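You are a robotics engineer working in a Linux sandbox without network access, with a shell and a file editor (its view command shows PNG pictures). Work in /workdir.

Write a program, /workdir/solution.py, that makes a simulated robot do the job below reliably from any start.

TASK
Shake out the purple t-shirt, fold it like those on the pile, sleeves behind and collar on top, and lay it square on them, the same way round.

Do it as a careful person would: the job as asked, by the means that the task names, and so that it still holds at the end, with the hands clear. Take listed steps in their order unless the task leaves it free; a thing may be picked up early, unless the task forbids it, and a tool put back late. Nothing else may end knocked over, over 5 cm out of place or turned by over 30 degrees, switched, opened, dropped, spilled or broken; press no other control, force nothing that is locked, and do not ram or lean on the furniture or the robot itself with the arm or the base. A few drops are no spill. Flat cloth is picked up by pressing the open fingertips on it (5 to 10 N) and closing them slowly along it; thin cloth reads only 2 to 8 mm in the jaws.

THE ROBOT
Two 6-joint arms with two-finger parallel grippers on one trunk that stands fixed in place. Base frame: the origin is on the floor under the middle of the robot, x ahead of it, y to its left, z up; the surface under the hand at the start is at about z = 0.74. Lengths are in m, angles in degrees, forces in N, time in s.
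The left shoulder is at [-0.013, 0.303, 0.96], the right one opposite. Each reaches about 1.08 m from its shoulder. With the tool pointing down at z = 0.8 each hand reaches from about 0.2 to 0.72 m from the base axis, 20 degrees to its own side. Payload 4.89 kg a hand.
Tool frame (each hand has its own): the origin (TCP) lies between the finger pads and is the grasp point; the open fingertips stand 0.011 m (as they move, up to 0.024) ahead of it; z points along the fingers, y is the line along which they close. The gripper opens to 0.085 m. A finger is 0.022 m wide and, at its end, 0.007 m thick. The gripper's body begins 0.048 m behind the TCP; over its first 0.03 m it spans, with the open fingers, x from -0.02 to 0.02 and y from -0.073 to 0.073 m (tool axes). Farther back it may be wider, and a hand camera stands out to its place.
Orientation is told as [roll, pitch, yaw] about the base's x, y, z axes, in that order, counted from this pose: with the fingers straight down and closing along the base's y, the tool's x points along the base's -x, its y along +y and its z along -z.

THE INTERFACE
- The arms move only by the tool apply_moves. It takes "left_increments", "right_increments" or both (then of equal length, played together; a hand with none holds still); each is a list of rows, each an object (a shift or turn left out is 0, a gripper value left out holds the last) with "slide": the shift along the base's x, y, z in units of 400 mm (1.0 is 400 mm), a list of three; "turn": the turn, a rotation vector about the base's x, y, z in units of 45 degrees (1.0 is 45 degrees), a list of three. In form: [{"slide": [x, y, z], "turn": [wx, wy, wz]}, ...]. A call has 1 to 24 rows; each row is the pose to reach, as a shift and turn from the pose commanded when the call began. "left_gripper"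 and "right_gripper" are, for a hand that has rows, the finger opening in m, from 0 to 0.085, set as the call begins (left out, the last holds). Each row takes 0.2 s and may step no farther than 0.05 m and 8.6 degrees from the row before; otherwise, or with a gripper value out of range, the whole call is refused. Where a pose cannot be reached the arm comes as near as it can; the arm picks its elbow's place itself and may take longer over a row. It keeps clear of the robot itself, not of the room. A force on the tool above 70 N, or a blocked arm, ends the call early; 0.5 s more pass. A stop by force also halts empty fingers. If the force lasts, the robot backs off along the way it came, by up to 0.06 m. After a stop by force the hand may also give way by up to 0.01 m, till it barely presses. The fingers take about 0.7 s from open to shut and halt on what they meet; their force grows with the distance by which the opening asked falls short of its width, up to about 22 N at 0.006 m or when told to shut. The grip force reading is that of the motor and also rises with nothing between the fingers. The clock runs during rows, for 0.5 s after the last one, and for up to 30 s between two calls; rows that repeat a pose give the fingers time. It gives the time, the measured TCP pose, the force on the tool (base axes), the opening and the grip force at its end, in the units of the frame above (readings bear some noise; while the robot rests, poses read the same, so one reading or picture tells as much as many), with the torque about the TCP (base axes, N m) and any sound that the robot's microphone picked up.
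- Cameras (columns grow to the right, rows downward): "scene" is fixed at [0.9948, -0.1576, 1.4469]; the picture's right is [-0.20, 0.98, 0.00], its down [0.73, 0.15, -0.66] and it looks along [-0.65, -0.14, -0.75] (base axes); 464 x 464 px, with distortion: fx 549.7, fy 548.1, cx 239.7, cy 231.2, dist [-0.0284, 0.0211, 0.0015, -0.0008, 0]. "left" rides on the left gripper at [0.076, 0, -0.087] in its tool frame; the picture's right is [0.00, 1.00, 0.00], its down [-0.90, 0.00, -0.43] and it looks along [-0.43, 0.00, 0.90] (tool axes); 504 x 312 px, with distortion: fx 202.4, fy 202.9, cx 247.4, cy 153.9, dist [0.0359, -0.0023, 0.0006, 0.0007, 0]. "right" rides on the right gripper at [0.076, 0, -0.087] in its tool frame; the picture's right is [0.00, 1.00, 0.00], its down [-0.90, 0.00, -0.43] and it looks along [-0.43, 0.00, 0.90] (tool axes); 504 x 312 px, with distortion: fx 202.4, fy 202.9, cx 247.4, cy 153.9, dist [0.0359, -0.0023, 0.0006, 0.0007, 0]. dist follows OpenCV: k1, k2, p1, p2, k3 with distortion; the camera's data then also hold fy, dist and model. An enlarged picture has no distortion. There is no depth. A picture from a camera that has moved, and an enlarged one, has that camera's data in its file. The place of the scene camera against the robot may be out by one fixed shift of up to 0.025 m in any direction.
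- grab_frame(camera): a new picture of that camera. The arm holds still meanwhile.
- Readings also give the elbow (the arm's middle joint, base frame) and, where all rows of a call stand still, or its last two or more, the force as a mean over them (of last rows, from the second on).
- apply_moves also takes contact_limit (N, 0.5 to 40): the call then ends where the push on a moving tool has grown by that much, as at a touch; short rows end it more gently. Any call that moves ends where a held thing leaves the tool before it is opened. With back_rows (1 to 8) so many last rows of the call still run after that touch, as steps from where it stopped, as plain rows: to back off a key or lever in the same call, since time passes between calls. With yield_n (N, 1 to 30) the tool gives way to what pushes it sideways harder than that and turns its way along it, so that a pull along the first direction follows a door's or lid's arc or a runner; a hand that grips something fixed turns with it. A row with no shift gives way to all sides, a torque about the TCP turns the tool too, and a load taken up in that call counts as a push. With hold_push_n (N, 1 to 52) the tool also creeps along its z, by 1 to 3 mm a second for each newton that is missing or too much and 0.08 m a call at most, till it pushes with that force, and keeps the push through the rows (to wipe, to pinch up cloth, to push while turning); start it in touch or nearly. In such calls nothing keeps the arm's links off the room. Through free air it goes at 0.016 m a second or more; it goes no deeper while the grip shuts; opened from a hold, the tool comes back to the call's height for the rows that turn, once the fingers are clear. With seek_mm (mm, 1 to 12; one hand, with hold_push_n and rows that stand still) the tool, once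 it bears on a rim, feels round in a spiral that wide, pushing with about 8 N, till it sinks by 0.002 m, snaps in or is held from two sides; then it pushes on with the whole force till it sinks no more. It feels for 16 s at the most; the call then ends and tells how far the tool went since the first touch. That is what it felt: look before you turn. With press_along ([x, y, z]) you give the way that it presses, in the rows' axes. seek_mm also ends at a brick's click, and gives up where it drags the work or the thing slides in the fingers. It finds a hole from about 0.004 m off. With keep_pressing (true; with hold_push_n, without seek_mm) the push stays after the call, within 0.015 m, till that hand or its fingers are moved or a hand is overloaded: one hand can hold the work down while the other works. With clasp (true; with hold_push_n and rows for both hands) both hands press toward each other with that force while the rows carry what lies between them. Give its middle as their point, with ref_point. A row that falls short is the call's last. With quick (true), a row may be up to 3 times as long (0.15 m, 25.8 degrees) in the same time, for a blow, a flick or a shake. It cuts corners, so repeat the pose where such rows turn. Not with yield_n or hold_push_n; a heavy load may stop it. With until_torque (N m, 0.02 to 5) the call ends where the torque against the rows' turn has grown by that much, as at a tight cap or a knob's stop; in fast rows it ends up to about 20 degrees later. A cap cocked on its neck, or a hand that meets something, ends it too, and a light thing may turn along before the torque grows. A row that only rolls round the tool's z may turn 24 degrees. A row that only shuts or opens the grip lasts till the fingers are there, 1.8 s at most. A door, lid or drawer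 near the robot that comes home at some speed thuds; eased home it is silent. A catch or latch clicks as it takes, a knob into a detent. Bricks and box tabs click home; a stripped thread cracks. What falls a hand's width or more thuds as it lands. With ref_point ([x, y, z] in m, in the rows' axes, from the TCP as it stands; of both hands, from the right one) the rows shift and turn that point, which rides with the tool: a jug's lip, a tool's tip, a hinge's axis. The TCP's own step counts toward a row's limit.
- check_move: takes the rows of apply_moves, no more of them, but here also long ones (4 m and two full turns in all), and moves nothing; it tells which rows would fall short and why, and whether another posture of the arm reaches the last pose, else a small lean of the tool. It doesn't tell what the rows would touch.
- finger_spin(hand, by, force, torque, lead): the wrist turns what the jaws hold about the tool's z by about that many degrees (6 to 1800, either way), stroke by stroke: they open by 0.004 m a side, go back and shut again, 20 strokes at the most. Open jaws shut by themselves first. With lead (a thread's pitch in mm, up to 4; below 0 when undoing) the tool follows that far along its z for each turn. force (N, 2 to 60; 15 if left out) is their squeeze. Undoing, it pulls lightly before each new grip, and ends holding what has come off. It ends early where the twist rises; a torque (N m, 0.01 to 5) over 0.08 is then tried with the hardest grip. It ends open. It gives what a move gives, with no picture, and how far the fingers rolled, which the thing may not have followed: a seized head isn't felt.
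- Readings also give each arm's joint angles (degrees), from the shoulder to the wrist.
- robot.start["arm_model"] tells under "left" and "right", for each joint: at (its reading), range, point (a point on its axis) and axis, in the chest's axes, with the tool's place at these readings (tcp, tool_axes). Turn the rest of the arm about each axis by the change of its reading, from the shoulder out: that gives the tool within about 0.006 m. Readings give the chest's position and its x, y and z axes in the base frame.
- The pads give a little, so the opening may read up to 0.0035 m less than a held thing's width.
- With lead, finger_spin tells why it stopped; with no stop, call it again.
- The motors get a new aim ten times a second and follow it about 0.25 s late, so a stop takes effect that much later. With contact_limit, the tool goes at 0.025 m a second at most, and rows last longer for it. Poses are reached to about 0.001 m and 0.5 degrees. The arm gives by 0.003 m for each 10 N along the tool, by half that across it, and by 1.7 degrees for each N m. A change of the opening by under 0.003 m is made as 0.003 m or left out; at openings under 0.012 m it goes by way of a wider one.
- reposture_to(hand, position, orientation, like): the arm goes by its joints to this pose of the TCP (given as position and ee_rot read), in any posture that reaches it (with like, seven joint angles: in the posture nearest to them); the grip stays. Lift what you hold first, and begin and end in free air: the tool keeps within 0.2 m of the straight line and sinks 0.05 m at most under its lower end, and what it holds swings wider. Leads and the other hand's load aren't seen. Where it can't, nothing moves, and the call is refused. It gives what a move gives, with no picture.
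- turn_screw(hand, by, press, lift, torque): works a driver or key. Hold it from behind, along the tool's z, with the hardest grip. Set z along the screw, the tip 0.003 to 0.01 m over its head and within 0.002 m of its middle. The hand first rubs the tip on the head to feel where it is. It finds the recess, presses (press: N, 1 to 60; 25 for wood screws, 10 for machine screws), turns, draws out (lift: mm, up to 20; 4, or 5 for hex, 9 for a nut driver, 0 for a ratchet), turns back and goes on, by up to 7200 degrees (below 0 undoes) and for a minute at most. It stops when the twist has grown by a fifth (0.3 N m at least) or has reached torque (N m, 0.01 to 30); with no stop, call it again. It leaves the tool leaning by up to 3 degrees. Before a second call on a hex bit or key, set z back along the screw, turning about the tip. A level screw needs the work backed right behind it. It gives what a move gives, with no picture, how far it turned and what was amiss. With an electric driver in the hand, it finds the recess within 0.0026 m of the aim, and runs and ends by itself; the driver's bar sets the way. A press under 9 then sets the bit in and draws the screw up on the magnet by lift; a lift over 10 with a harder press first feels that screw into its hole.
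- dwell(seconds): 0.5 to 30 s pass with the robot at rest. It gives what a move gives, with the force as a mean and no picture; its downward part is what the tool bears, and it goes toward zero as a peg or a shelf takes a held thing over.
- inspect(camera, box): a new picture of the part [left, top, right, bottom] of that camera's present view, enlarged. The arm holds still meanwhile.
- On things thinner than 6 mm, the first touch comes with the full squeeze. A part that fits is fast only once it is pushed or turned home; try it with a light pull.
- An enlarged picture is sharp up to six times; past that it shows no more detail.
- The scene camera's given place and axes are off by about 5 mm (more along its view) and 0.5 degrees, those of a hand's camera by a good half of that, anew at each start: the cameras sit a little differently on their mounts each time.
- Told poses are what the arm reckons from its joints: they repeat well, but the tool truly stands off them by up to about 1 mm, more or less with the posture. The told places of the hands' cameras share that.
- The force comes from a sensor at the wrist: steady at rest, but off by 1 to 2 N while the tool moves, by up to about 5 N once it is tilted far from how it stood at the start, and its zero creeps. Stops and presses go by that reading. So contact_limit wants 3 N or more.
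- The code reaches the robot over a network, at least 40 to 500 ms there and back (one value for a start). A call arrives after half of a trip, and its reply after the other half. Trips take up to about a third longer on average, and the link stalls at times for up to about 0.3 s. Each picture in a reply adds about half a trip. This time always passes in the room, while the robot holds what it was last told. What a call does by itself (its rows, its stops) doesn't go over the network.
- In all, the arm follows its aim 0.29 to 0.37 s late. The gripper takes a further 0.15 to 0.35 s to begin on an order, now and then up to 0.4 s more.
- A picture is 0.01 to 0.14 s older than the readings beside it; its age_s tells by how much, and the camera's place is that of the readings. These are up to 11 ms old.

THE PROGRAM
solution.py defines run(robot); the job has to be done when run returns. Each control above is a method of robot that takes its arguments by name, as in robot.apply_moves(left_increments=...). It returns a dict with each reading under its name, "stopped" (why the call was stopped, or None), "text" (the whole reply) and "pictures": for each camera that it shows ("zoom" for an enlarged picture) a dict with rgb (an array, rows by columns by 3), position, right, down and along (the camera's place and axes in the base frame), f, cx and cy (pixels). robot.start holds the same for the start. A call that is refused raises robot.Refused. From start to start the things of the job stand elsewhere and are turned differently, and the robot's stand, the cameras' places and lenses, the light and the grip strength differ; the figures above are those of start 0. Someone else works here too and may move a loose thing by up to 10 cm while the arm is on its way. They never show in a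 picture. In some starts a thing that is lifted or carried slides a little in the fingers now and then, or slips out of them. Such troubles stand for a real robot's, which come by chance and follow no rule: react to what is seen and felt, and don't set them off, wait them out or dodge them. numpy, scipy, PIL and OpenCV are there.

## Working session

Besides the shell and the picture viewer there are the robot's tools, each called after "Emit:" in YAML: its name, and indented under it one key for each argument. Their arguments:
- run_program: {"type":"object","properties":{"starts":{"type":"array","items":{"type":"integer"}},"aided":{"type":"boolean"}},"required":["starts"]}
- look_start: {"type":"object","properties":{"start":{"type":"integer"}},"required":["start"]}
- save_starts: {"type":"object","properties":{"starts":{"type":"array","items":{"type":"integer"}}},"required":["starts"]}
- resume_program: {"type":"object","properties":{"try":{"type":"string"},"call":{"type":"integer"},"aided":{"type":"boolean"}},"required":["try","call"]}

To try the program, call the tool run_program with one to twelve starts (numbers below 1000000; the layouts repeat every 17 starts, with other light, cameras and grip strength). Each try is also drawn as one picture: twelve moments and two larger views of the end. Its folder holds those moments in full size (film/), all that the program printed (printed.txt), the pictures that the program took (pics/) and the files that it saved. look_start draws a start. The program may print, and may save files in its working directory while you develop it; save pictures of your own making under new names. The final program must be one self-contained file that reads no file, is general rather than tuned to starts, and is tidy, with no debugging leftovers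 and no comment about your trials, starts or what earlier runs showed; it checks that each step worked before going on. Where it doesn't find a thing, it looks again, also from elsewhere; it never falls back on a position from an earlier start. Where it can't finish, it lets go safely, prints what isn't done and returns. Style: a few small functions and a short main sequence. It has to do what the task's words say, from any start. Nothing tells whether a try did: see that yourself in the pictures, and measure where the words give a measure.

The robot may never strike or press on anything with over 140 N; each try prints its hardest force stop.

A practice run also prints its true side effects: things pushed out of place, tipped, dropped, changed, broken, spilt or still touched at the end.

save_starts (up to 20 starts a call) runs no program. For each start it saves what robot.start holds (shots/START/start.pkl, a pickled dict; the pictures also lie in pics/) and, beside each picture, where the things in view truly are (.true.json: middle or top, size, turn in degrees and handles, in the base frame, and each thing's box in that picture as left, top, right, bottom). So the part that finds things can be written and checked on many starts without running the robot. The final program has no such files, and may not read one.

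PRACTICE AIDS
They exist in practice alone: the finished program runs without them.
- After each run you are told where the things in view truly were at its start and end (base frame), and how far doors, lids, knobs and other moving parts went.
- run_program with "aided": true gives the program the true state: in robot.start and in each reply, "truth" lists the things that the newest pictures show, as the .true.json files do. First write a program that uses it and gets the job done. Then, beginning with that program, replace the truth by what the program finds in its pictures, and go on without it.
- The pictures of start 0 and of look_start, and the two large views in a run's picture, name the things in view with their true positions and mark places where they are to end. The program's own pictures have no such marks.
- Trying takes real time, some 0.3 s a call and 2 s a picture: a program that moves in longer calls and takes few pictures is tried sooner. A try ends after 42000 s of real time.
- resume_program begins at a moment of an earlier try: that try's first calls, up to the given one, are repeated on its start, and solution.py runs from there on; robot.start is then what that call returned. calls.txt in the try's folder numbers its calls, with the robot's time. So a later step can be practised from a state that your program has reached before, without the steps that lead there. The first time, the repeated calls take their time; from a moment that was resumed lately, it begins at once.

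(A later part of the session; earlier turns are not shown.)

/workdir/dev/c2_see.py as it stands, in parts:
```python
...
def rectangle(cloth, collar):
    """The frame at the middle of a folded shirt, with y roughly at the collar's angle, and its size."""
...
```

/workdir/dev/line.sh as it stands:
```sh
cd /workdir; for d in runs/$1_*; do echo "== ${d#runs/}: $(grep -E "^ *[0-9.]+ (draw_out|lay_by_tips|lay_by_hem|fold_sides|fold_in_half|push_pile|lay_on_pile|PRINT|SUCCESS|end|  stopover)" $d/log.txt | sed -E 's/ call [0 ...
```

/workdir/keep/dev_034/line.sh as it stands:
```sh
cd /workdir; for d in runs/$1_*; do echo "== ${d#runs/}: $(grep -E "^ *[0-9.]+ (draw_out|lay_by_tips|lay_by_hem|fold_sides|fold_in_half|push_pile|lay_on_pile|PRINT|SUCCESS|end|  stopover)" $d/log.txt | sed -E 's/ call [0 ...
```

```bash
cd /workdir; bash dev/line.sh 034; python3 dev/t_corn.py 034 | sed 's/box.*//'; for s in 34 35 36 37 38 41 42 43 44 46 47 50; do echo == $s; sed "s/{'centre.*//" runs/034_start$s/log.txt | grep -E "faults|lowest|PRINT|PAT|FORCE|STOP|FAILED|SUCCESS|pressed" | cut -c1-220; done
```

```text
== 034_start34: 36:draw 67:tips 99:hem 101:hem 103:tips 140:hem 183:hem 224:sides 304:half 312:** shirt could not be folded in half 314:draw 345:tips 375:tips 406:hem 438:hem 470:hem 504:hem 542:tips 577:tips 613:draw 643:tips 677:tips 707:hem 740:Not done: cap 742:end 
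== 034_start35: 40:draw 74:tips 109:tips 146:draw 183:tips 215:tips 250:hem 294:hem 296:hem 298:tips 335:hem 368:sides 423:half 450:lay_on_pile 524:SUCCESS 526:end 
== 034_start36: 33:draw 62:tips 92:tips 93:draw 126:tips 162:tips 199:hem 242:sides 302:half 326:lay_on_pile 326:stopover 382:push_pile 480:push_pile 505:Starting over: a corner of the shirt hangs down the pile's side 508:draw 542:tips 576:hem 611:hem 661:hem 664:hem 666:tips 703:hem 733:Not done: cap 735:end 
== 034_start37: 35:draw 63:tips 93:tips 124:hem 159:sides 209:half 233:lay_on_pile 233:stopover 355:SUCCESS 355:Starting over: practice 358:draw 389:tips 420:tips 452:hem 483:hem 517:hem 551:hem 582:tips 618:tips 652:hem 688:hem 721:Not done: cap 723:end 
== 034_start38: 34:draw 65:tips 100:hem 143:hem 179:hem 210:sides 266:half 297:lay_on_pile 297:stopover 355:push_pile 448:push_pile 470:SUCCESS 472:end 
== 034_start41: 34:draw 69:tips 98:tips 126:draw 155:tips 185:tips 219:draw 248:tips 277:hem 313:hem 354:hem 397:sides 454:half 480:lay_on_pile 480:stopover 609:SUCCESS 611:end 
== 034_start42: 32:draw 66:tips 96:hem 129:hem 162:sides 213:half 222:** shirt could not be folded in half 224:draw 255:tips 290:tips 328:hem 368:hem 407:hem 442:sides 504:half 528:lay_on_pile 605:SUCCESS 608:end 
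== 034_start43: 35:draw 68:tips 103:tips 139:hem 176:sides 238:half 270:lay_on_pile 270:stopover 333:stopover 333:push_pile 333:** folded shirt could not be laid on the pile 338:draw 371:tips 402:hem 437:hem 477:sides 542:half 577:lay_on_pile 577:stopover 631:stopover 700:stopover 700:push_pile 700:** folded shirt could not be laid on the pile 704:draw 739:Not done: cap 741:end 
== 034_start44: 35:draw 65:tips 99:hem 142:sides 221:half 251:lay_on_pile 251:stopover 426:push_pile 426:** folded shirt could not be laid on the pile 428:draw 459:tips 491:hem 534:hem 566:sides 659:half 690:lay_on_pile 729:Not done: cap 732:end 
== 034_start46: 34:draw 64:tips 97:hem 99:hem 101:tips 132:hem 170:hem 211:hem 250:sides 311:half 342:lay_on_pile 342:stopover 399:push_pile 484:push_pile 494:Starting over: a corner of the shirt hangs down the pile's side 496:draw 526:tips 528:draw 562:tips 597:tips 630:hem 667:hem 704:hem 742:Not done: cap 744:end 
== 034_start47: 34:draw 68:tips 97:hem 134:sides 193:half 220:lay_on_pile 220:stopover 275:push_pile 364:push_pile 374:** shirt on the pile is of another size and not showing its collar in the middle 376:draw 410:tips 443:hem 445:hem 447:tips 449:draw 483:tips 516:draw 550:tips 579:tips 614:draw 650:tips 681:tips 717:hem 755:Not done: cap 757:end 
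== 034_start50: 35:draw 67:tips 97:hem 133:hem 162:hem 200:hem 236:sides 294:half 326:lay_on_pile 326:stopover 434:push_pile 434:** shirt on the pile is not showing its front 437:draw 469:tips 499:draw 537:tips 571:tips 610:hem 650:sides 713:half 740:Not done: cap 742:end 
034_start34
034_start35
    447.3 16 fold_in size [0.182, 0.214] hem [[-68, 78, 36], [29, 78, 12]] neck [[5, 112, 4]] top 0.048 
    486.4 17 lay_on_ size [0.186, 0.232] hem [[73, 49, 45], [-43, 48, 46]] neck [[-3, 118, 43]] top 0.085 
    524.2 18 lay_on_ size [0.187, 0.232] hem [[72, 53, 45], [-44, 48, 46]] neck [[-6, 120, 43]] top 0.078 
034_start36
    324.3 13 fold_in size [0.17, 0.203] hem [[-30, 89, 9], [26, 76, 9]] neck [[0, 103, 2]] top 0.048 
    382.6 14 lay_on_ size [0.173, 0.224] hem [[44, 72, 5], [-57, 53, 3]] neck [[8, 110, 2]] top 0.041 
    446.6 15 push_pi size [0.185, 0.213] hem [[29, 62, 47], [-83, 72, 41]] neck [[25, 109, 43]] top 0.083 
    480.2 16 push_pi size [0.188, 0.217] hem [[27, 66, 47], [-85, 71, 42]] neck [[22, 112, 43]] top 0.077 
034_start37
    231.1 10 fold_in size [0.169, 0.206] hem [[-34, 90, 14], [24, 93, 5]] neck [[6, 108, 3]] top 0.045 
    290.2 11 lay_on_ size [0.17, 0.219] hem [[28, 52, 10], [-33, 49, 6]] neck [[-8, 105, 2]] top 0.061 
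    329.8 12 lay_on_ size [0.171, 0.227] hem [[33, 56, 56], [-29, 57, 51]] neck [[-6, 115, 43]] top 0.076 
    355.9 13 lay_on_ size [0.17, 0.225] hem [[34, 55, 56], [-28, 57, 49]] neck [[-3, 115, 43]] top 0.074 
034_start38
    294.9 12 fold_in size [0.176, 0.207] hem [[-41, 104, 15], [49, 68, 17]] neck [[-4, 104, 2]] top 0.056 
    355.0 13 lay_on_ size [0.183, 0.222] hem [[56, 58, 4], [-75, 31, 7]] neck [[11, 117, 2]] top 0.058 
    419.8 14 push_pi size [0.194, 0.218] hem [[51, 65, 43], [-90, 53, 50]] neck [[5, 113, 43]] top 0.096 
    448.3 15 push_pi size [0.194, 0.222] hem [[52, 66, 43], [-89, 56, 50]] neck [[8, 115, 43]] top 0.079 
    470.7 16 push_pi size [0.193, 0.216] hem [[55, 68, 44], [-89, 57, 53]] neck [[8, 112, 43]] top 0.079 
034_start41
    477.2 17 fold_in size [0.17, 0.215] hem [[-15, 75, 12], [61, 78, 22]] neck [[20, 110, 2]] top 0.058 
    535.7 18 lay_on_ size [0.177, 0.234] hem [[56, 55, 5], [-63, 38, 2]] neck [[-25, 119, 2]] top 0.043 
    577.7 19 lay_on_ size [0.188, 0.225] hem [[44, 43, 46], [-78, 57, 40]] neck [[-7, 119, 43]] top 0.079 
    609.1 20 lay_on_ size [0.19, 0.224] hem [[42, 46, 46], [-82, 52, 39]] neck [[-14, 119, 43]] top 0.081 
034_start42
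    526.6 24 fold_in size [0.189, 0.216] hem [[-49, 77, 19], [32, 72, 23]] neck [[-3, 106, 2]] top 0.046 
    566.5 25 lay_on_ size [0.198, 0.231] hem [[93, 48, 51], [-89, 42, 41]] neck [[11, 120, 43]] top 0.09 
    605.9 26 lay_on_ size [0.198, 0.226] hem [[87, 58, 51], [-93, 33, 40]] neck [[-6, 118, 43]] top 0.081 
034_start43
    267.5 10 fold_in size [0.183, 0.206] hem [[-57, 113, 2], [28, 94, 9]] neck [[-26, 96, 2]] top 0.043 
    333.6 11 lay_on_ size [0.195, 0.222] hem [[70, 98, 12], [-68, 73, 7]] neck [[29, 113, 2]] top 0.042 
    574.7 20 fold_in size [0.198, 0.203] hem [[-79, 118, 17], [18, 76, 4]] neck [[15, 87, 2]] top 0.056 
    631.6 21 lay_on_ size [0.188, 0.203] hem [[-66, 119, 16], [23, 70, 4]] neck [[18, 84, 2]] top 0.05 
    700.6 22 lay_on_ size [0.196, 0.23] hem [[50, 86, 2], [-5, 39, 12]] neck [[-23, 117, 2]] top 0.045 
034_start44
    248.5 10 fold_in size [0.174, 0.207] hem [[13, 78, 5], [54, 77, 12]] neck [[9, 105, 2]] top 0.05 
    299.3 11 lay_on_ size [0.182, 0.221] hem [[32, 68, 2], [-34, 58, 17]] neck [[-5, 110, 2]] top 0.045 
    322.0 12 lay_on_ size [0.183, 0.22] hem [[31, 74, 3], [-36, 57, 16]] neck [[-8, 111, 2]] top 0.045 
    346.1 13 lay_on_ size [0.184, 0.221] hem [[35, 70, 3], [-33, 58, 16]] neck [[-2, 110, 2]] top 0.045 
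    374.3 14 lay_on_ size [0.184, 0.221] hem [[35, 71, 4], [-33, 58, 16]] neck [[-2, 110, 2]] top 0.045 
    400.6 15 lay_on_ size [0.183, 0.219] hem [[34, 72, 4], [-35, 57, 16]] neck [[-5, 110, 2]] top 0.045 
    687.6 26 fold_in size [0.172, 0.21] hem [[-78, 73, 16], [27, 68, 21]] neck [[-13, 100, 2]] top 0.071 
034_start46
    339.7 14 fold_in size [0.182, 0.208] hem [[-66, 100, 18], [23, 96, 7]] neck [[-4, 100, 2]] top 0.044 
    399.4 15 lay_on_ size [0.184, 0.224] hem [[93, 72, 2], [-54, 69, 7]] neck [[-3, 110, 2]] top 0.047 
    451.9 16 push_pi size [0.2, 0.212] hem [[75, 79, 46], [-86, 86, 40]] neck [[1, 106, 43]] top 0.083 
    484.4 17 push_pi size [0.199, 0.213] hem [[80, 78, 47], [-83, 90, 39]] neck [[5, 107, 43]] top 0.083 
034_start47
    217.4 9 fold_in size [0.164, 0.204] hem [[-20, 107, 5], [42, 81, 10]] neck [[-11, 101, 4]] top 0.049 
    275.2 10 lay_on_ size [0.167, 0.224] hem [[30, 87, 11], [-55, 55, 2]] neck [[21, 111, 2]] top 0.045 
    331.4 11 push_pi size [0.21, 0.209] hem [[41, 89, 56], [-105, 49, 15]] neck [[27, 111, 43]] top 0.083 
    364.5 12 push_pi size [0.209, 0.213] hem [[38, 93, 56], [-105, 44, 14]] neck [[23, 115, 43]] top 0.075 
034_start50
    323.7 12 fold_in size [0.172, 0.208] hem [[-3, 99, 20], [73, 64, 35]] neck [[9, 102, 2]] top 0.061 
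    388.3 13 lay_on_ size [0.203, 0.224] hem [[47, 66, 2], [-111, 34, 7]] neck [[11, 105, 2]] top 0.041 
    429.0 14 lay_on_ size [0.209, 0.249] hem [[35, 43, 49], [-103, -18, 8]] neck [[12, 76, 43]] top 0.099 
== 34
 312.9 PRINT Starting over: the shirt could not be folded in half
 740.4 PRINT Not done: cap
== 35
 486.4   faults {'of anothe': 0.77, 'off the p': 0.57, 'askew': 0.25, 'ragged': 0.52, 'not showi': 0.7} edges [[-0.091, -0.12], [0.095, 0.111]] pile [0.176, 0.208]
 489.6   lowest 1 0.033 call 187 cam [0.355, -0.085]
 492.7   lowest -1 0.054 call 189 cam [-0.359, -0.037]
 492.7 PAT
 507.2   pressed [0.65, -0.144, 0.053, -0.067, 0.275, 58.6]
 520.9   pressed [0.586, -0.246, 0.052, -0.275, -0.065, 58.2]
 524.2   faults {'of anothe': 0.78, 'off the p': 0.61, 'askew': 0.0, 'ragged': 0.62, 'not showi': 0.68} edges [[-0.092, -0.12], [0.095, 0.111]] pile [0.176, 0.208]
 524.2 SUCCESS
== 36
 446.6   faults {'of anothe': 0.26, 'off the p': 0.65, 'askew': 0.38, 'ragged': 0.72, 'not showi': 0.77} edges [[-0.104, -0.114], [0.083, 0.097]] pile [0.173, 0.207]
 449.0   lowest 1 0.057 call 168 cam [0.361, -0.036]
 452.0   lowest -1 0.016 call 170 cam [-0.36, -0.036]
 452.0 PAT
 462.9   pressed [0.416, -0.375, 0.051, 0.063, 0.214, 47.0]
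 475.2   pressed [0.334, -0.462, 0.053, 0.01, -0.283, 47.0]
 480.2   faults {'of anothe': 0.36, 'off the p': 0.67, 'askew': 0.0, 'ragged': 0.69, 'not showi': 0.78} edges [[-0.104, -0.121], [0.084, 0.096]] pile [0.173, 0.207]
 505.9 PRINT Starting over: a corner of the shirt hangs down the pile's side
 643.3    FORCE 244 21
 733.9 PRINT Not done: cap
== 37
 329.8   faults {'of anothe': 0.61, 'off the p': 0.97, 'askew': 0.25, 'ragged': 0.67, 'not showi': 0.71} edges [[-0.087, -0.128], [0.083, 0.098]] pile [0.176, 0.207]
 332.7   lowest 1 0.05 call 123 cam [0.347, -0.094]
 335.4   lowest -1 0.056 call 125 cam [-0.362, -0.035]
 335.4 PAT
 344.6   pressed [0.654, -0.081, 0.051, -0.0, -0.0, 59.1]
 353.1   pressed [0.593, -0.184, 0.051, -0.259, 0.152, 59.6]
 355.9   faults {'of anothe': 0.52, 'off the p': 0.91, 'askew': 0.12, 'ragged': 0.56, 'not showi': 0.71} edges [[-0.087, -0.126], [0.083, 0.097]] pile [0.176, 0.207]
 355.9 SUCCESS
 355.9 PRINT Starting over: practice
 721.3 PRINT Not done: cap
== 38
 419.8   faults {'of anothe': 0.52, 'off the p': 0.4, 'askew': 0.12, 'ragged': 0.55, 'not showi': 0.71} edges [[-0.098, -0.116], [0.096, 0.102]] pile [0.176, 0.209]
 422.4   lowest 1 0.039 call 160 cam [0.36, -0.037]
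 425.4   lowest -1 0.043 call 162 cam [-0.36, -0.036]
 425.4 PAT
 436.5   pressed [0.394, -0.437, 0.056, -0.138, -0.03, 57.4]
 445.1   pressed [0.33, -0.539, 0.055, 0.054, 0.084, 57.4]
 448.3   faults {'of anothe': 0.53, 'off the p': 0.53, 'askew': 0.0, 'ragged': 0.54, 'not showi': 0.7} edges [[-0.099, -0.119], [0.096, 0.102]] pile [0.176, 0.209]
 470.7   faults {'of anothe': 0.49, 'off the p': 0.39, 'askew': 0.0, 'ragged': 0.55, 'not showi': 0.68} edges [[-0.099, -0.116], [0.096, 0.099]] pile [0.176, 0.209]
 470.7 SUCCESS
== 41
 577.7   faults {'of anothe': 0.46, 'off the p': 0.77, 'askew': 0.5, 'ragged': 0.5, 'not showi': 0.78} edges [[-0.107, -0.124], [0.085, 0.098]] pile [0.175, 0.208]
 580.1   lowest 1 0.059 call 217 cam [0.36, -0.038]
 582.8   lowest -1 0.02 call 219 cam [-0.36, -0.036]
 582.8 PAT
 592.3   pressed [0.561, -0.121, 0.051, -0.12, 0.075, -76.9]
 603.0   pressed [0.588, -0.238, 0.052, -0.0, -0.0, -76.9]
 609.1   faults {'of anothe': 0.43, 'off the p': 0.84, 'askew': 0.25, 'ragged': 0.61, 'not showi': 0.76} edges [[-0.108, -0.126], [0.085, 0.097]] pile [0.175, 0.208]
 609.1 SUCCESS
== 42
 222.2 PRINT Starting over: the shirt could not be folded in half
 566.5   faults {'of anothe': 0.7, 'off the p': 1.15, 'askew': 0.5, 'ragged': 0.81, 'not showi': 0.73} edges [[-0.101, -0.133], [0.099, 0.099]] pile [0.176, 0.209]
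 569.0   lowest 1 0.03 call 233 cam [0.359, -0.036]
 572.1   lowest -1 0.036 call 235 cam [-0.361, -0.036]
 572.1 PAT
 583.7   pressed [0.355, -0.489, 0.053, -0.045, 0.134, 63.5]
 600.3   pressed [0.301, -0.597, 0.051, -0.313, 0.043, -116.2]
 605.9   faults {'of anothe': 0.71, 'off the p': 0.96, 'askew': 0.25, 'ragged': 0.8, 'not showi': 0.69} edges [[-0.101, -0.129], [0.099, 0.096]] pile [0.176, 0.209]
 605.9 SUCCESS
== 43
 333.6 PRINT Starting over: the folded shirt could not be laid on the pile
 617.9    STOP 213 stopped in row 1 (left hand): the held thing left the tool; the commanded pose is now the measured one
 700.6 PRINT Starting over: the folded shirt could not be laid on the pile
 739.4 PRINT Not done: cap
== 44
 332.9    STOP 125 stopped in row 1 (right hand): the held thing left the tool; the commanded pose is now the measured one
 359.5    STOP 136 stopped in row 1 (right hand): the held thing left the tool; the commanded pose is now the measured one
 386.1    STOP 146 stopped in row 4 (right hand): the held thing left the tool; the commanded pose is now the measured one
 412.3    STOP 156 stopped in row 4 (right hand): the held thing left the tool; the commanded pose is now the measured one
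 426.9 PRINT Starting over: the folded shirt could not be laid on the pile
 729.9 PRINT Not done: cap
== 46
 451.9   faults {'of anothe': 0.72, 'off the p': 0.89, 'askew': 0.12, 'ragged': 0.53, 'not showi': 0.77} edges [[-0.111, -0.118], [0.089, 0.093]] pile [0.177, 0.21]
 454.7   lowest 1 0.06 call 166 cam [0.359, -0.036]
 457.9   lowest -1 0.015 call 168 cam [-0.36, -0.037]
 457.9 PAT
 467.5   pressed [0.472, -0.397, 0.051, -0.009, 0.223, 65.8]
 478.8   pressed [0.423, -0.506, 0.051, -0.082, -0.182, 65.8]
 484.4   faults {'of anothe': 0.7, 'off the p': 0.91, 'askew': 0.38, 'ragged': 0.55, 'not showi': 0.75} edges [[-0.112, -0.119], [0.089, 0.093]] pile [0.177, 0.21]
 494.8 PRINT Starting over: a corner of the shirt hangs down the pile's side
 742.1 PRINT Not done: cap
== 47
 331.4   faults {'of anothe': 1.17, 'off the p': 0.75, 'askew': 0.25, 'ragged': 0.7, 'not showi': 0.89} edges [[-0.107, -0.118], [0.103, 0.09]] pile [0.177, 0.207]
 334.0   lowest 1 0.033 call 122 cam [0.36, -0.037]
 337.0   lowest -1 0.008 call 124 cam [-0.361, -0.037]
 337.0 PAT
 348.6   pressed [0.481, -0.386, 0.05, -0.078, 0.063, 51.3]
 359.3   pressed [0.406, -0.481, 0.053, -0.141, -0.016, 51.4]
 364.5   faults {'of anothe': 1.17, 'off the p': 0.72, 'askew': 0.12, 'ragged': 0.69, 'not showi': 1.04} edges [[-0.107, -0.122], [0.103, 0.091]] pile [0.177, 0.207]
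 374.9 PRINT Starting over: the shirt on the pile is of another size and not showing its collar in the middle
 755.6 PRINT Not done: cap
== 50
 429.0   faults {'not showi': inf} edges [[-0.112, -0.114], [0.097, 0.142]] pile [0.178, 0.21]
 431.7   lowest 1 0.047 call 152 cam [0.36, -0.036]
 434.9   lowest -1 -0.011 call 154 cam [-0.361, -0.037]
 434.9   faults {'not showi': inf} edges [[-0.112, -0.114], [0.097, 0.142]] pile [0.178, 0.21]
 434.9 PRINT Starting over: the shirt on the pile is not showing its front
 740.5 PRINT Not done: cap
```

```bash
cd /workdir; python3 - <<'E'
import cv2,glob,numpy as np,sys,os
sys.path.insert(0,'dev')
rows=[]
for s in (35,36,37,38,41,42,46,47,50):
    fs=sorted(glob.glob(f'runs/034_start{s}/w*.png'))
    k=[i for i,f in enumerate(fs) if 'side' in f][0]
    sel=[[f for f in fs[:k] if 'half' in f][-1],fs[k-1],fs[k+1],fs[k]]+fs[k+2:k+4]
    ims=[]
    for f in sel:
        im=cv2.resize(cv2.imread(f),(270,270))
        if 'half' not in f:
            sc=270/.36; cv2.rectangle(im,(int(135-.0945*sc),int(135-.121*sc)),(int(135+.0945*sc),int(135+.108*sc)),(0,255,0),1)
        cv2.putText(im,f'{s} {os.path.basename(f)[:-4]}',(3,14),0,.5,(0,0,255),1); ims.append(im)
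    rows.append(np.hstack((ims+[0*ims[0]]*3)[:6]))
cv2.imwrite('v/a.png',np.vstack(rows))
E
```

```text
(no output)
```

View /workdir/v/a.png

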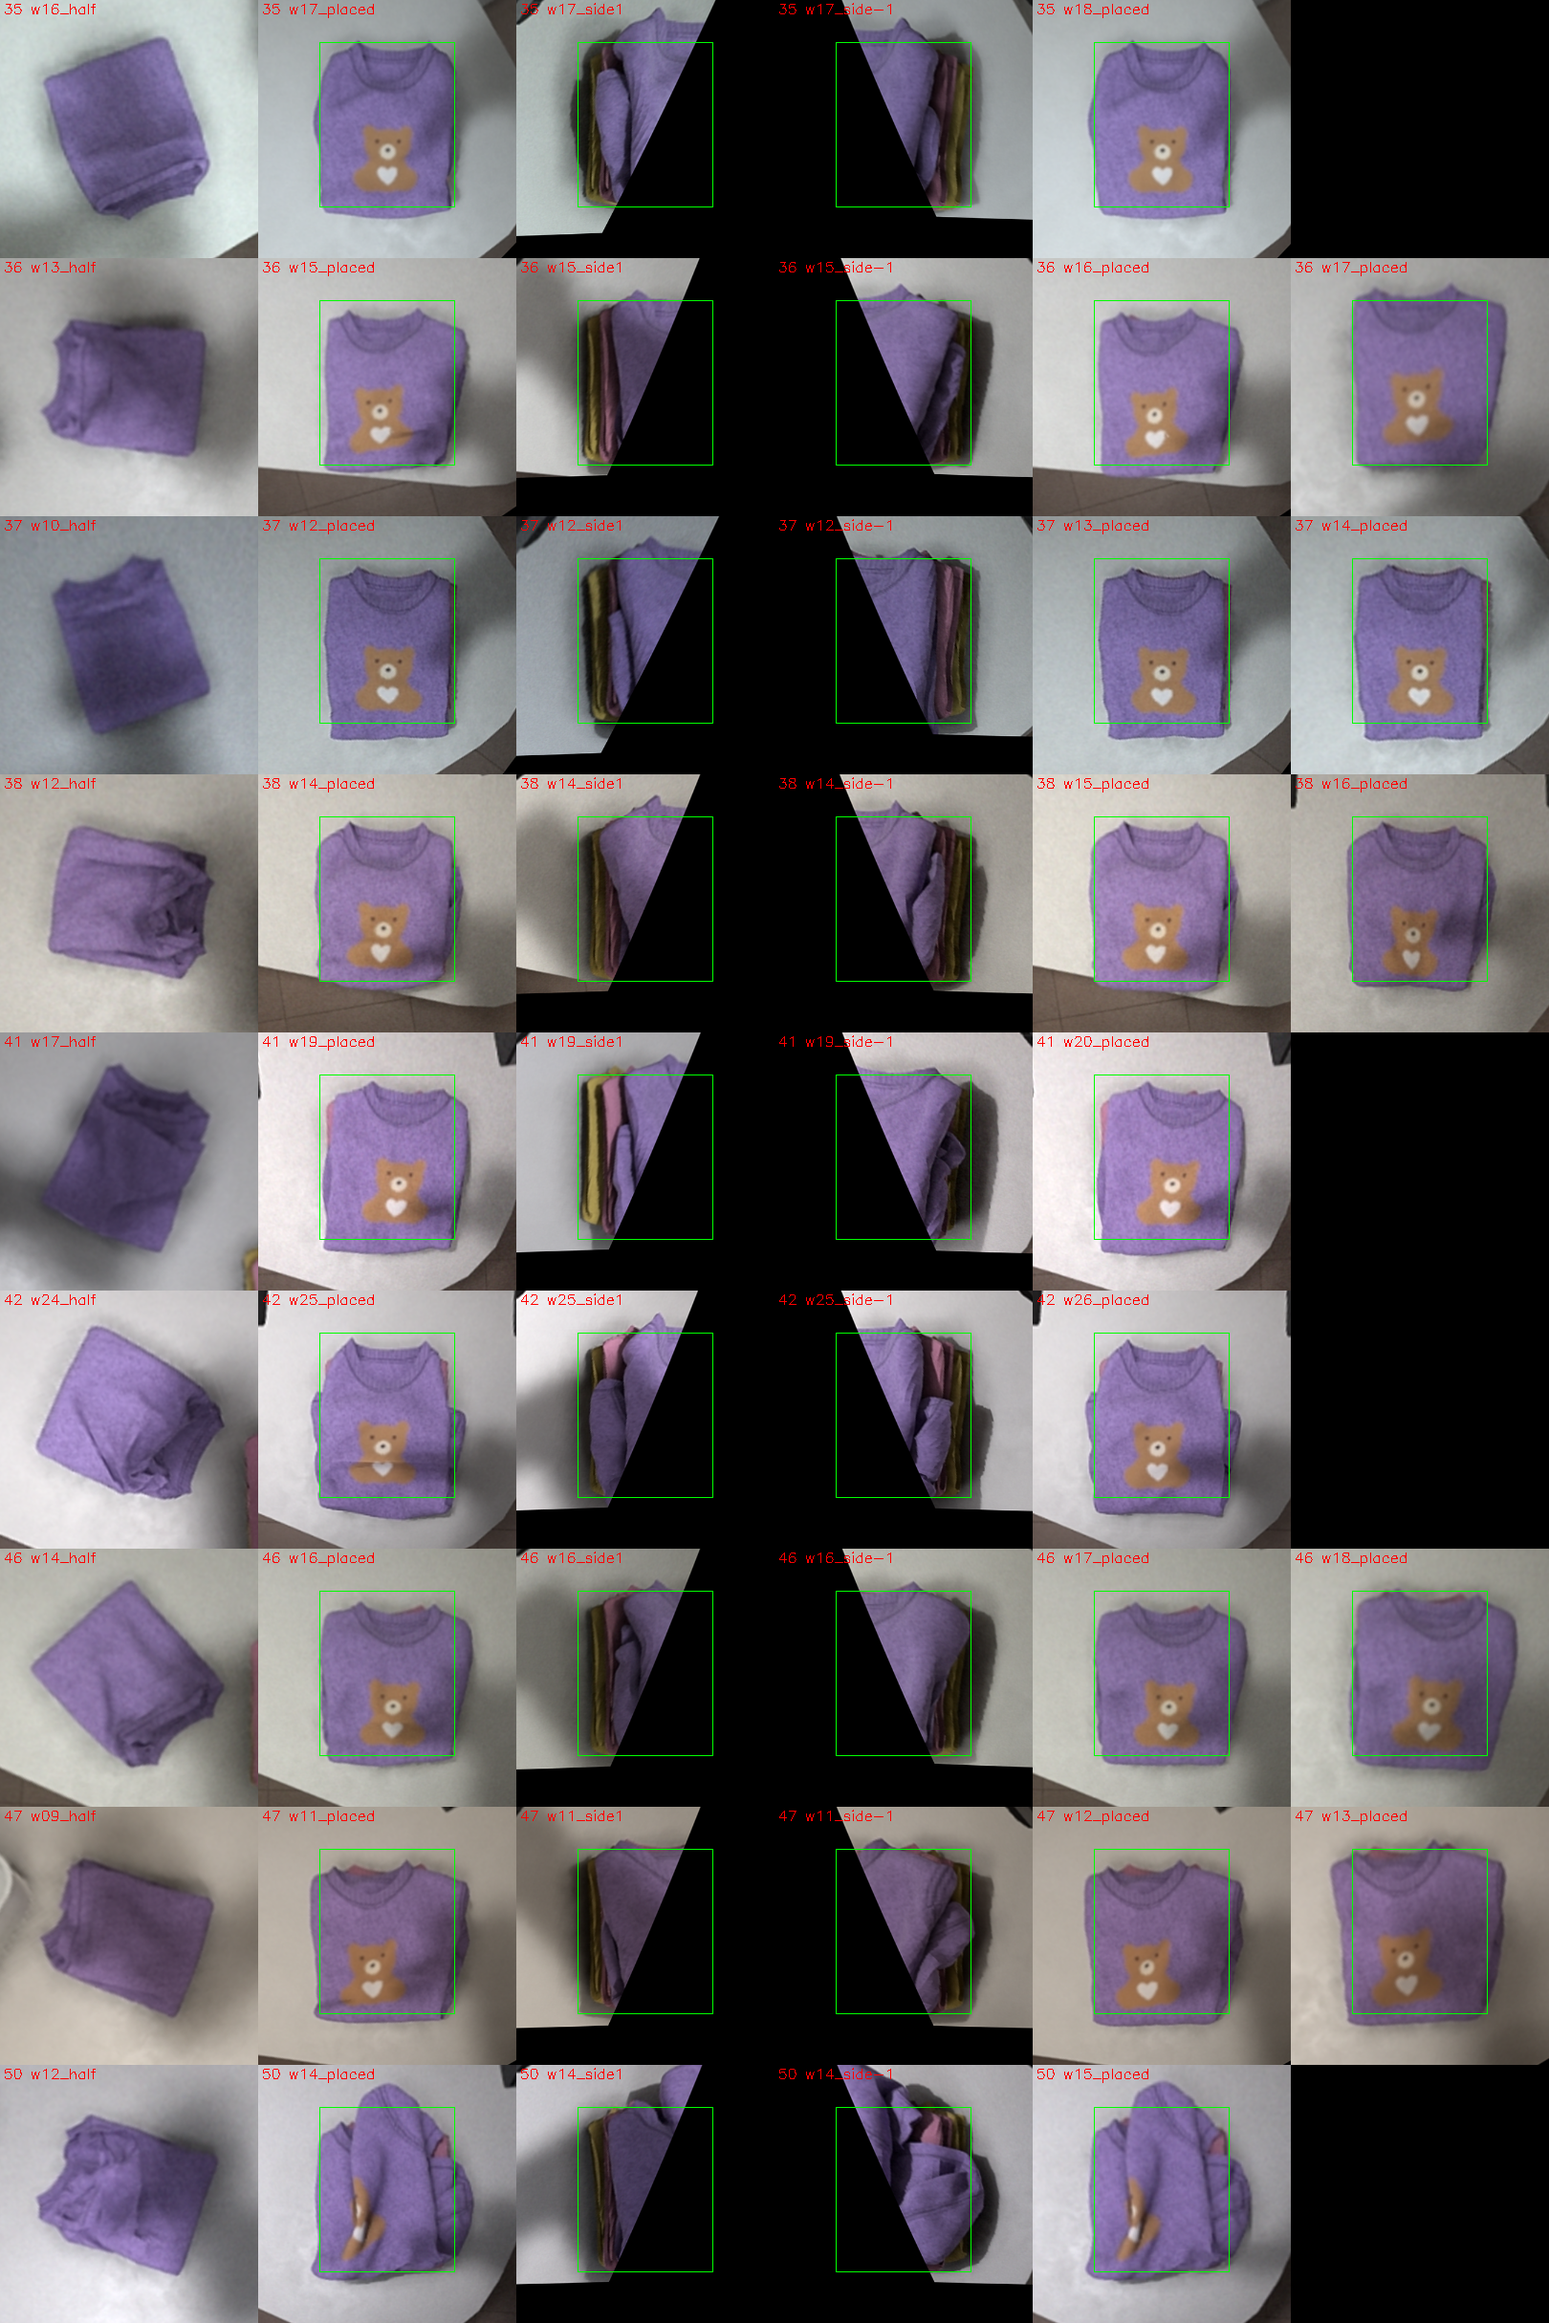

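```bash
cd /workdir; F(){ sed "s/{'centre.*//" runs/034_start$1/log.txt | grep -v -E "SHORT|route" | awk -v a=$2 -v b=$3 '$1>=a && $1<=b' | cut -c1-200; }; echo 34; F 34 220 313 | grep -v -E "closing|release"; echo 42; F 42 160 223| grep -v -E "closing|release"; echo 43; F 43 267 334; F 43 574 701; grep "see purple 20" runs/034_start41/log.txt
```

```text
34
 224.7   see purple 9 call 82 [0.729, -0.38] area 0.1429 emblem 0 whole True 
 224.7   hem ([0.918, -0.276], 208) 0.0025
 224.7   flat ([0.918, -0.278], 209) [0.476, 0.436]
 224.7 fold_sides call 82
 224.7   flap -1 hem [0.141, 0.005] 0.073
 224.7   flap -1 sleeve [0.22, 0.314] 0.148
 224.7   plan [[0.846, -0.157], [0.538, -0.235]] None cpu 1.1
 224.7   flap -1 sleeve [0.22, 0.314] 0.148
 224.7   plan [[0.538, -0.235]] None cpu 0.0
 224.7   plan [[0.544, -0.246]] None cpu 0.0
 224.7   plan [[0.549, -0.256]] (4, []) cpu 0.1
 237.8   pinch True ('right', 0.0026, [0.008, -0.013, 0.004], [-0.6, 1.2, 7.4])
 246.4   see purple 10 call 91 [0.752, -0.41] area 0.1133 emblem 0 whole True 
 246.4   frame [0.919, -0.279] 208.8
 246.4   flap -1 hem [0.142, 0.046] 0.069
 246.4   plan [[0.81, -0.177]] (2, []) cpu 0.5
 259.2   pinch True ('right', 0.0033, [0.008, -0.012, 0.004], [-0.1, 1.4, 6.2])
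 267.0   see purple 11 call 100 [0.754, -0.416] area 0.1099 emblem 0 whole True 
 267.0   frame [0.927, -0.283] 207.3
 267.0   flap 1 hem [0.142, 0.015] 0.066
 267.0   flap 1 sleeve [0.225, 0.32] 0.154
 267.0   plan [[0.979, -0.417], [0.745, -0.63]] None cpu 0.5
 267.0   flap 1 sleeve [0.225, 0.32] 0.154
 267.0   plan [[0.745, -0.63]] (5, []) cpu 0.1
 279.8   pinch True ('right', 0.0033, [-0.005, 0.013, 0.004], [0.5, -2.9, 7.7])
 288.4   see purple 12 call 109 [0.749, -0.381] area 0.0803 emblem 0 whole True 
 288.4   frame [0.925, -0.281] 208.5
 288.4   flap 1 hem [0.121, 0.023] 0.048
 288.4   plan [[0.963, -0.399]] (2, []) cpu 0.5
 297.3   pinch True ('right', 0.0036, [-0.006, 0.012, 0.005], [1.1, -2.7, 6.5])
 304.8   see purple 13 call 118 [0.745, -0.38] area 0.0789 emblem 0 whole True 
 304.8   frame [0.926, -0.279] 208.7
 304.8 fold_in_half call 118
 304.8   strip [0.93, -0.279] -151.5 [[-0.09, 0.092], [-0.098, 0.096], [-0.091, 0.097], [-0.09, 0.093], [-0.09, 0.088]]
 304.8   plan [[0.956, -0.347], [0.891, -0.218]] None cpu 0.3
 304.8   plan [[0.96, -0.354], [0.887, -0.211]] None cpu 0.0
 306.9   see purple 14 call 120 [0.744, -0.38] area 0.0773 emblem 0 whole True 
 306.9   strip [0.926, -0.28] -151.6 [[-0.09, 0.091], [-0.096, 0.096], [-0.09, 0.096], [-0.089, 0.091], [-0.088, 0.086]]
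 306.9   plan [[0.946, -0.351], [0.882, -0.223]] None cpu 0.2
 306.9   plan [[0.95, -0.358], [0.878, -0.216]] None cpu 0.0
 308.8   see purple 15 call 122 [0.744, -0.38] area 0.0776 emblem 0 whole True 
 308.8   strip [0.927, -0.28] -151.5 [[-0.09, 0.091], [-0.097, 0.096], [-0.09, 0.096], [-0.089, 0.092], [-0.089, 0.087]]
 308.8   plan [[0.942, -0.354], [0.877, -0.225]] None cpu 0.2
 308.8   plan [[0.946, -0.361], [0.873, -0.218]] None cpu 0.0
 310.7   see purple 16 call 124 [0.744, -0.38] area 0.0773 emblem 0 whole True 
 310.7   strip [0.927, -0.28] -151.5 [[-0.09, 0.091], [-0.096, 0.096], [-0.09, 0.096], [-0.089, 0.092], [-0.088, 0.087]]
 310.7   plan [[0.934, -0.358], [0.869, -0.23]] None cpu 0.2
 310.7   plan [[0.938, -0.365], [0.866, -0.223]] None cpu 0.3
 312.9   see purple 17 call 126 [0.744, -0.38] area 0.0775 emblem 0 whole True 
 312.9 PRINT Starting over: the shirt could not be folded in half
42
 162.3   see purple 6 call 62 [0.737, -0.376] area 0.1335 emblem 0 whole True 
 162.3   hem ([0.915, -0.265], 212) 0.0041
 162.3   flat ([0.915, -0.265], 214) [0.401, 0.434]
 162.3 fold_sides call 62
 162.3   flap -1 hem [0.134, 0.008] 0.075
 162.3   flap -1 sleeve [0.21, 0.319] 0.14
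 162.3   plan [[0.834, -0.159], [0.533, -0.268]] None cpu 1.0
 162.3   flap -1 sleeve [0.21, 0.319] 0.14
 162.3   plan [[0.533, -0.268]] (4, []) cpu 0.1
 171.8   pinch True ('right', 0.0036, [0.008, -0.012, 0.004], [-1.0, 2.2, 6.7])
 180.4   see purple 7 call 71 [0.76, -0.409] area 0.1013 emblem 0 whole True 
 180.4   frame [0.914, -0.266] 213.8
 180.4   flap 1 hem [0.134, 0.012] 0.064
 180.4   flap 1 sleeve [0.161, 0.295] 0.09
 180.4   plan [[0.978, -0.384], [0.758, -0.564]] None cpu 0.5
 180.4   flap 1 sleeve [0.161, 0.295] 0.09
 180.4   plan [[0.758, -0.564]] (5, []) cpu 0.1
 189.3   pinch True ('right', 0.0044, [-0.008, 0.012, 0.006], [1.2, -1.5, 6.1])
 197.6   see purple 8 call 80 [0.754, -0.384] area 0.0789 emblem 0 whole True 
 197.6   frame [0.914, -0.267] 214.0
 197.6   flap 1 hem [0.142, 0.047] 0.066
 197.6   plan [[0.954, -0.41]] (8, []) cpu 0.4
 205.9   pinch True ('right', 0.0027, [-0.007, 0.013, 0.003], [0.8, -0.8, 5.8])
 213.5   see purple 9 call 89 [0.745, -0.38] area 0.0734 emblem 0 whole True 
 213.5   frame [0.918, -0.265] 213.8
 213.5 fold_in_half call 89
 213.5   strip [0.917, -0.257] -144.5 [[-0.083, 0.084], [-0.088, 0.089], [-0.086, 0.092], [-0.085, 0.086], [-0.085, 0.084]]
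 213.5   plan [[0.945, -0.317], [0.883, -0.199]] None cpu 0.5
 213.5   plan [[0.949, -0.324], [0.879, -0.193]] None cpu 0.1
 215.6   see purple 10 call 91 [0.744, -0.38] area 0.0718 emblem 0 whole True 
 215.6   strip [0.913, -0.258] -144.5 [[-0.082, 0.083], [-0.086, 0.088], [-0.085, 0.091], [-0.084, 0.085], [-0.084, 0.083]]
 215.6   plan [[0.937, -0.322], [0.875, -0.206]] None cpu 0.3
 215.6   plan [[0.941, -0.329], [0.871, -0.199]] None cpu 0.1
 217.7   see purple 11 call 93 [0.743, -0.38] area 0.0717 emblem 0 whole True 
 217.7   strip [0.913, -0.258] -144.5 [[-0.082, 0.083], [-0.086, 0.089], [-0.084, 0.091], [-0.084, 0.085], [-0.084, 0.083]]
 217.7   plan [[0.932, -0.325], [0.871, -0.209]] None cpu 0.3
 217.7   plan [[0.936, -0.332], [0.866, -0.203]] None cpu 0.0
 219.7   see purple 12 call 95 [0.744, -0.38] area 0.0719 emblem 0 whole True 
 219.7   strip [0.914, -0.258] -144.5 [[-0.082, 0.083], [-0.086, 0.088], [-0.085, 0.091], [-0.085, 0.085], [-0.084, 0.083]]
 219.7   plan [[0.926, -0.33], [0.865, -0.213]] None cpu 0.2
 219.7   plan [[0.929, -0.337], [0.86, -0.206]] None cpu 0.5
 222.2   see purple 13 call 97 [0.744, -0.38] area 0.072 emblem 0 whole True 
 222.2 PRINT Starting over: the shirt could not be folded in half
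43
 267.5   see purple 10 call 101 [0.752, -0.267] area 0.0373 emblem 0 whole True 
 270.1   see pink 10 call 103 [0.448, -0.595] area 0.0377 emblem 54 whole True 
 270.1   rect [0.447, -0.594] -32.2 [0.179, 0.212] extent [[-0.091, -0.109], [0.094, 0.113]]
 270.1   pile [0.447, -0.594] -32.2
 270.1 lay_on_pile call 103
 270.1   rect [0.751, -0.266] 56.7 [0.183, 0.206] extent [[-0.096, -0.105], [0.093, 0.11]]
 270.1   delivery
 270.1   plan [[0.751, -0.266]] None cpu 6.0
 270.1   stopover
 270.1   plan [[0.751, -0.266]] (660, [([0.656, -0.236], 254)]) cpu 43.3
 270.1       left closing 57 askew 0 from [0.647, -0.298, 0.0, -6.27, 4.115, -33.274] to [0.611, -0.14, 0.025, 10.189, 29.197, -15.57] leans [8, 8, 8, 8, 8, 8, 11, 11, 17, 24, 31, 31, 31]
 270.1       right closing 57 askew 0 from [0.763, -0.374, 0.0, 18.811, -12.345, -33.274] to [0.745, -0.177, 0.025, 27.041, 0.196, -15.57] leans [22, 22, 22, 22, 22, 22, 22, 24, 27, 32, 32, 32, 27]
 316.4   pinch True ('left', 0.008, [0.013, 0.019, 0.006], [-0.5, -2.9, 12.8]) ('right', 0.0077, [0.014, 0.019, 0.01], [-3.3, -2.4, 12.4])
 325.3   release ('left', 0.007, [-0.0, 0.0, -0.0]) ('right', 0.007, [0.0, 0.0, 0.0])
 333.6   see purple 11 call 113 [0.664, -0.217] area 0.0411 emblem 31 whole True 
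 333.6   rect [0.661, -0.217] 259.4 [0.195, 0.222] extent [[-0.105, -0.115], [0.101, 0.122]]
 333.6   delivery
 333.6   plan [[0.661, -0.217]] None cpu 2.9
 333.6   stopover
 333.6   plan [[0.661, -0.217]] None cpu 0.6
 333.6 push_pile call 113
 333.6 PRINT Starting over: the folded shirt could not be laid on the pile
 574.7   see purple 20 call 206 [0.572, -0.418] area 0.0359 emblem 0 whole True 
 577.1   see pink 20 call 208 [0.448, -0.595] area 0.0377 emblem 53 whole True 
 577.1   rect [0.447, -0.594] -30.1 [0.179, 0.213] extent [[-0.092, -0.109], [0.092, 0.114]]
 577.1   pile [0.447, -0.594] -30.1
 577.1 lay_on_pile call 208
 577.1   rect [0.57, -0.417] -129.0 [0.198, 0.203] extent [[-0.108, -0.116], [0.105, 0.115]]
 577.1   delivery
 577.1   plan [[0.57, -0.417]] None cpu 2.5
 577.1   stopover
 577.1   plan [[0.57, -0.417]] (582, [([0.624, -0.316], 54)]) cpu 27.2
 577.1       right closing -129 askew 0 from [0.682, -0.401, 0.0, 0.0, 0.0, -39.02] to [0.642, -0.424, 0.025, -18.888, -23.308, -35.57] leans [0, 0, 0, 0, 0, 0, 0, 7, 15, 22, 30, 30, 30]
 577.1       left closing -129 askew 0 from [0.562, -0.304, 0.0, -23.308, 18.888, -39.02] to [0.516, -0.334, 0.025, -37.474, 1.407, -35.57] leans [30, 30, 30, 30, 30, 30, 30, 31, 34, 38, 38, 38, 38]
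 617.9    STOP 213 stopped in row 1 (left hand): the held thing left the tool; the commanded pose is now the measured one
 619.7   pinch False ('right', 0.0083, [0.001, -0.002, 0.008], [0.6, 0.6, 5.2]) ('left', 0.0, [0.001, 0.001, 0.006], [1.4, 0.8, 0.1])
 619.7   release ('right', 0.0083, [0.041, 0.021, -0.017]) ('left', 0.0, [0.047, 0.031, -0.019])
 631.6   see purple 21 call 218 [0.579, -0.417] area 0.0352 emblem 0 whole True 
 631.6   rect [0.577, -0.418] -129.0 [0.188, 0.203] extent [[-0.101, -0.11], [0.097, 0.117]]
 631.6   delivery
 631.6   plan [[0.577, -0.418]] None cpu 2.6
 631.6   stopover
 631.6   plan [[0.577, -0.418]] (641, [([0.704, -0.204], 274)]) cpu 24.8
 631.6       right closing -129 askew 0 from [0.685, -0.399, 0.0, 0.0, 0.0, 140.98] to [0.626, -0.132, 0.025, -23.308, 18.888, 4.43] leans [0, 0, 0, 0, 0, 0, 0, 11, 11, 21, 27, 27, 30]
 631.6       left closing -129 askew 0 from [0.574, -0.309, 0.0, -23.308, 18.888, -39.02] to [0.77, -0.121, 0.025, -31.345, 44.707, -175.57] leans [30, 24, 24, 27, 17, 24, 38, 44, 38, 42, 48, 48, 55]
 673.8   pinch True ('right', 0.008, [-0.014, -0.019, 0.006], [1.4, 2.7, 11.7]) ('left', 0.0029, [-0.013, -0.018, 0.006], [5.8, 6.5, 10.7])
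 686.9   release ('right', 0.0067, [0.0, -0.0, 0.0]) ('left', 0.0026, [0.0, 0.0, 0.0])
 700.6   see purple 22 call 231 [0.682, -0.187] area 0.042 emblem 37 whole True 
 700.6   rect [0.687, -0.183] 267.4 [0.196, 0.23] extent [[-0.101, -0.12], [0.108, 0.123]]
 700.6   delivery
 700.6   plan [[0.687, -0.183]] None cpu 2.8
 700.6   stopover
 700.6   plan [[0.687, -0.183]] None cpu 0.7
 700.6 push_pile call 231
 700.6 PRINT Starting over: the folded shirt could not be laid on the pile
 609.1   see purple 20 call 233 [0.64, -0.162] area 0.0415 emblem 34 whole True {'centre': [0.631, -0.167, 0.795], 'corners': [[0.765, -0.233, 0.775], [0.726, -0.052, 0.789], [0.508, -0.101, 0.784], [0.562, -0.269, 0.79]], 'top_z': 0.821, 'own_corners': [[0.673, -0.111, 0.786], [0.712, -0.229, 0.779], [0.702, -0.226, 0.79], [0.661, -0.108, 0.792]], 'lies_open': 0.31, 'neck': [0.758, -0.146, 0.783]} {'centre': [0.656, -0.146, 0.771], 'size': [0.189, 0.229, 0.021], 'yaw': -73.0, 'tilt': 0, 'foot_top_z': [0.761, 0.782]}
```

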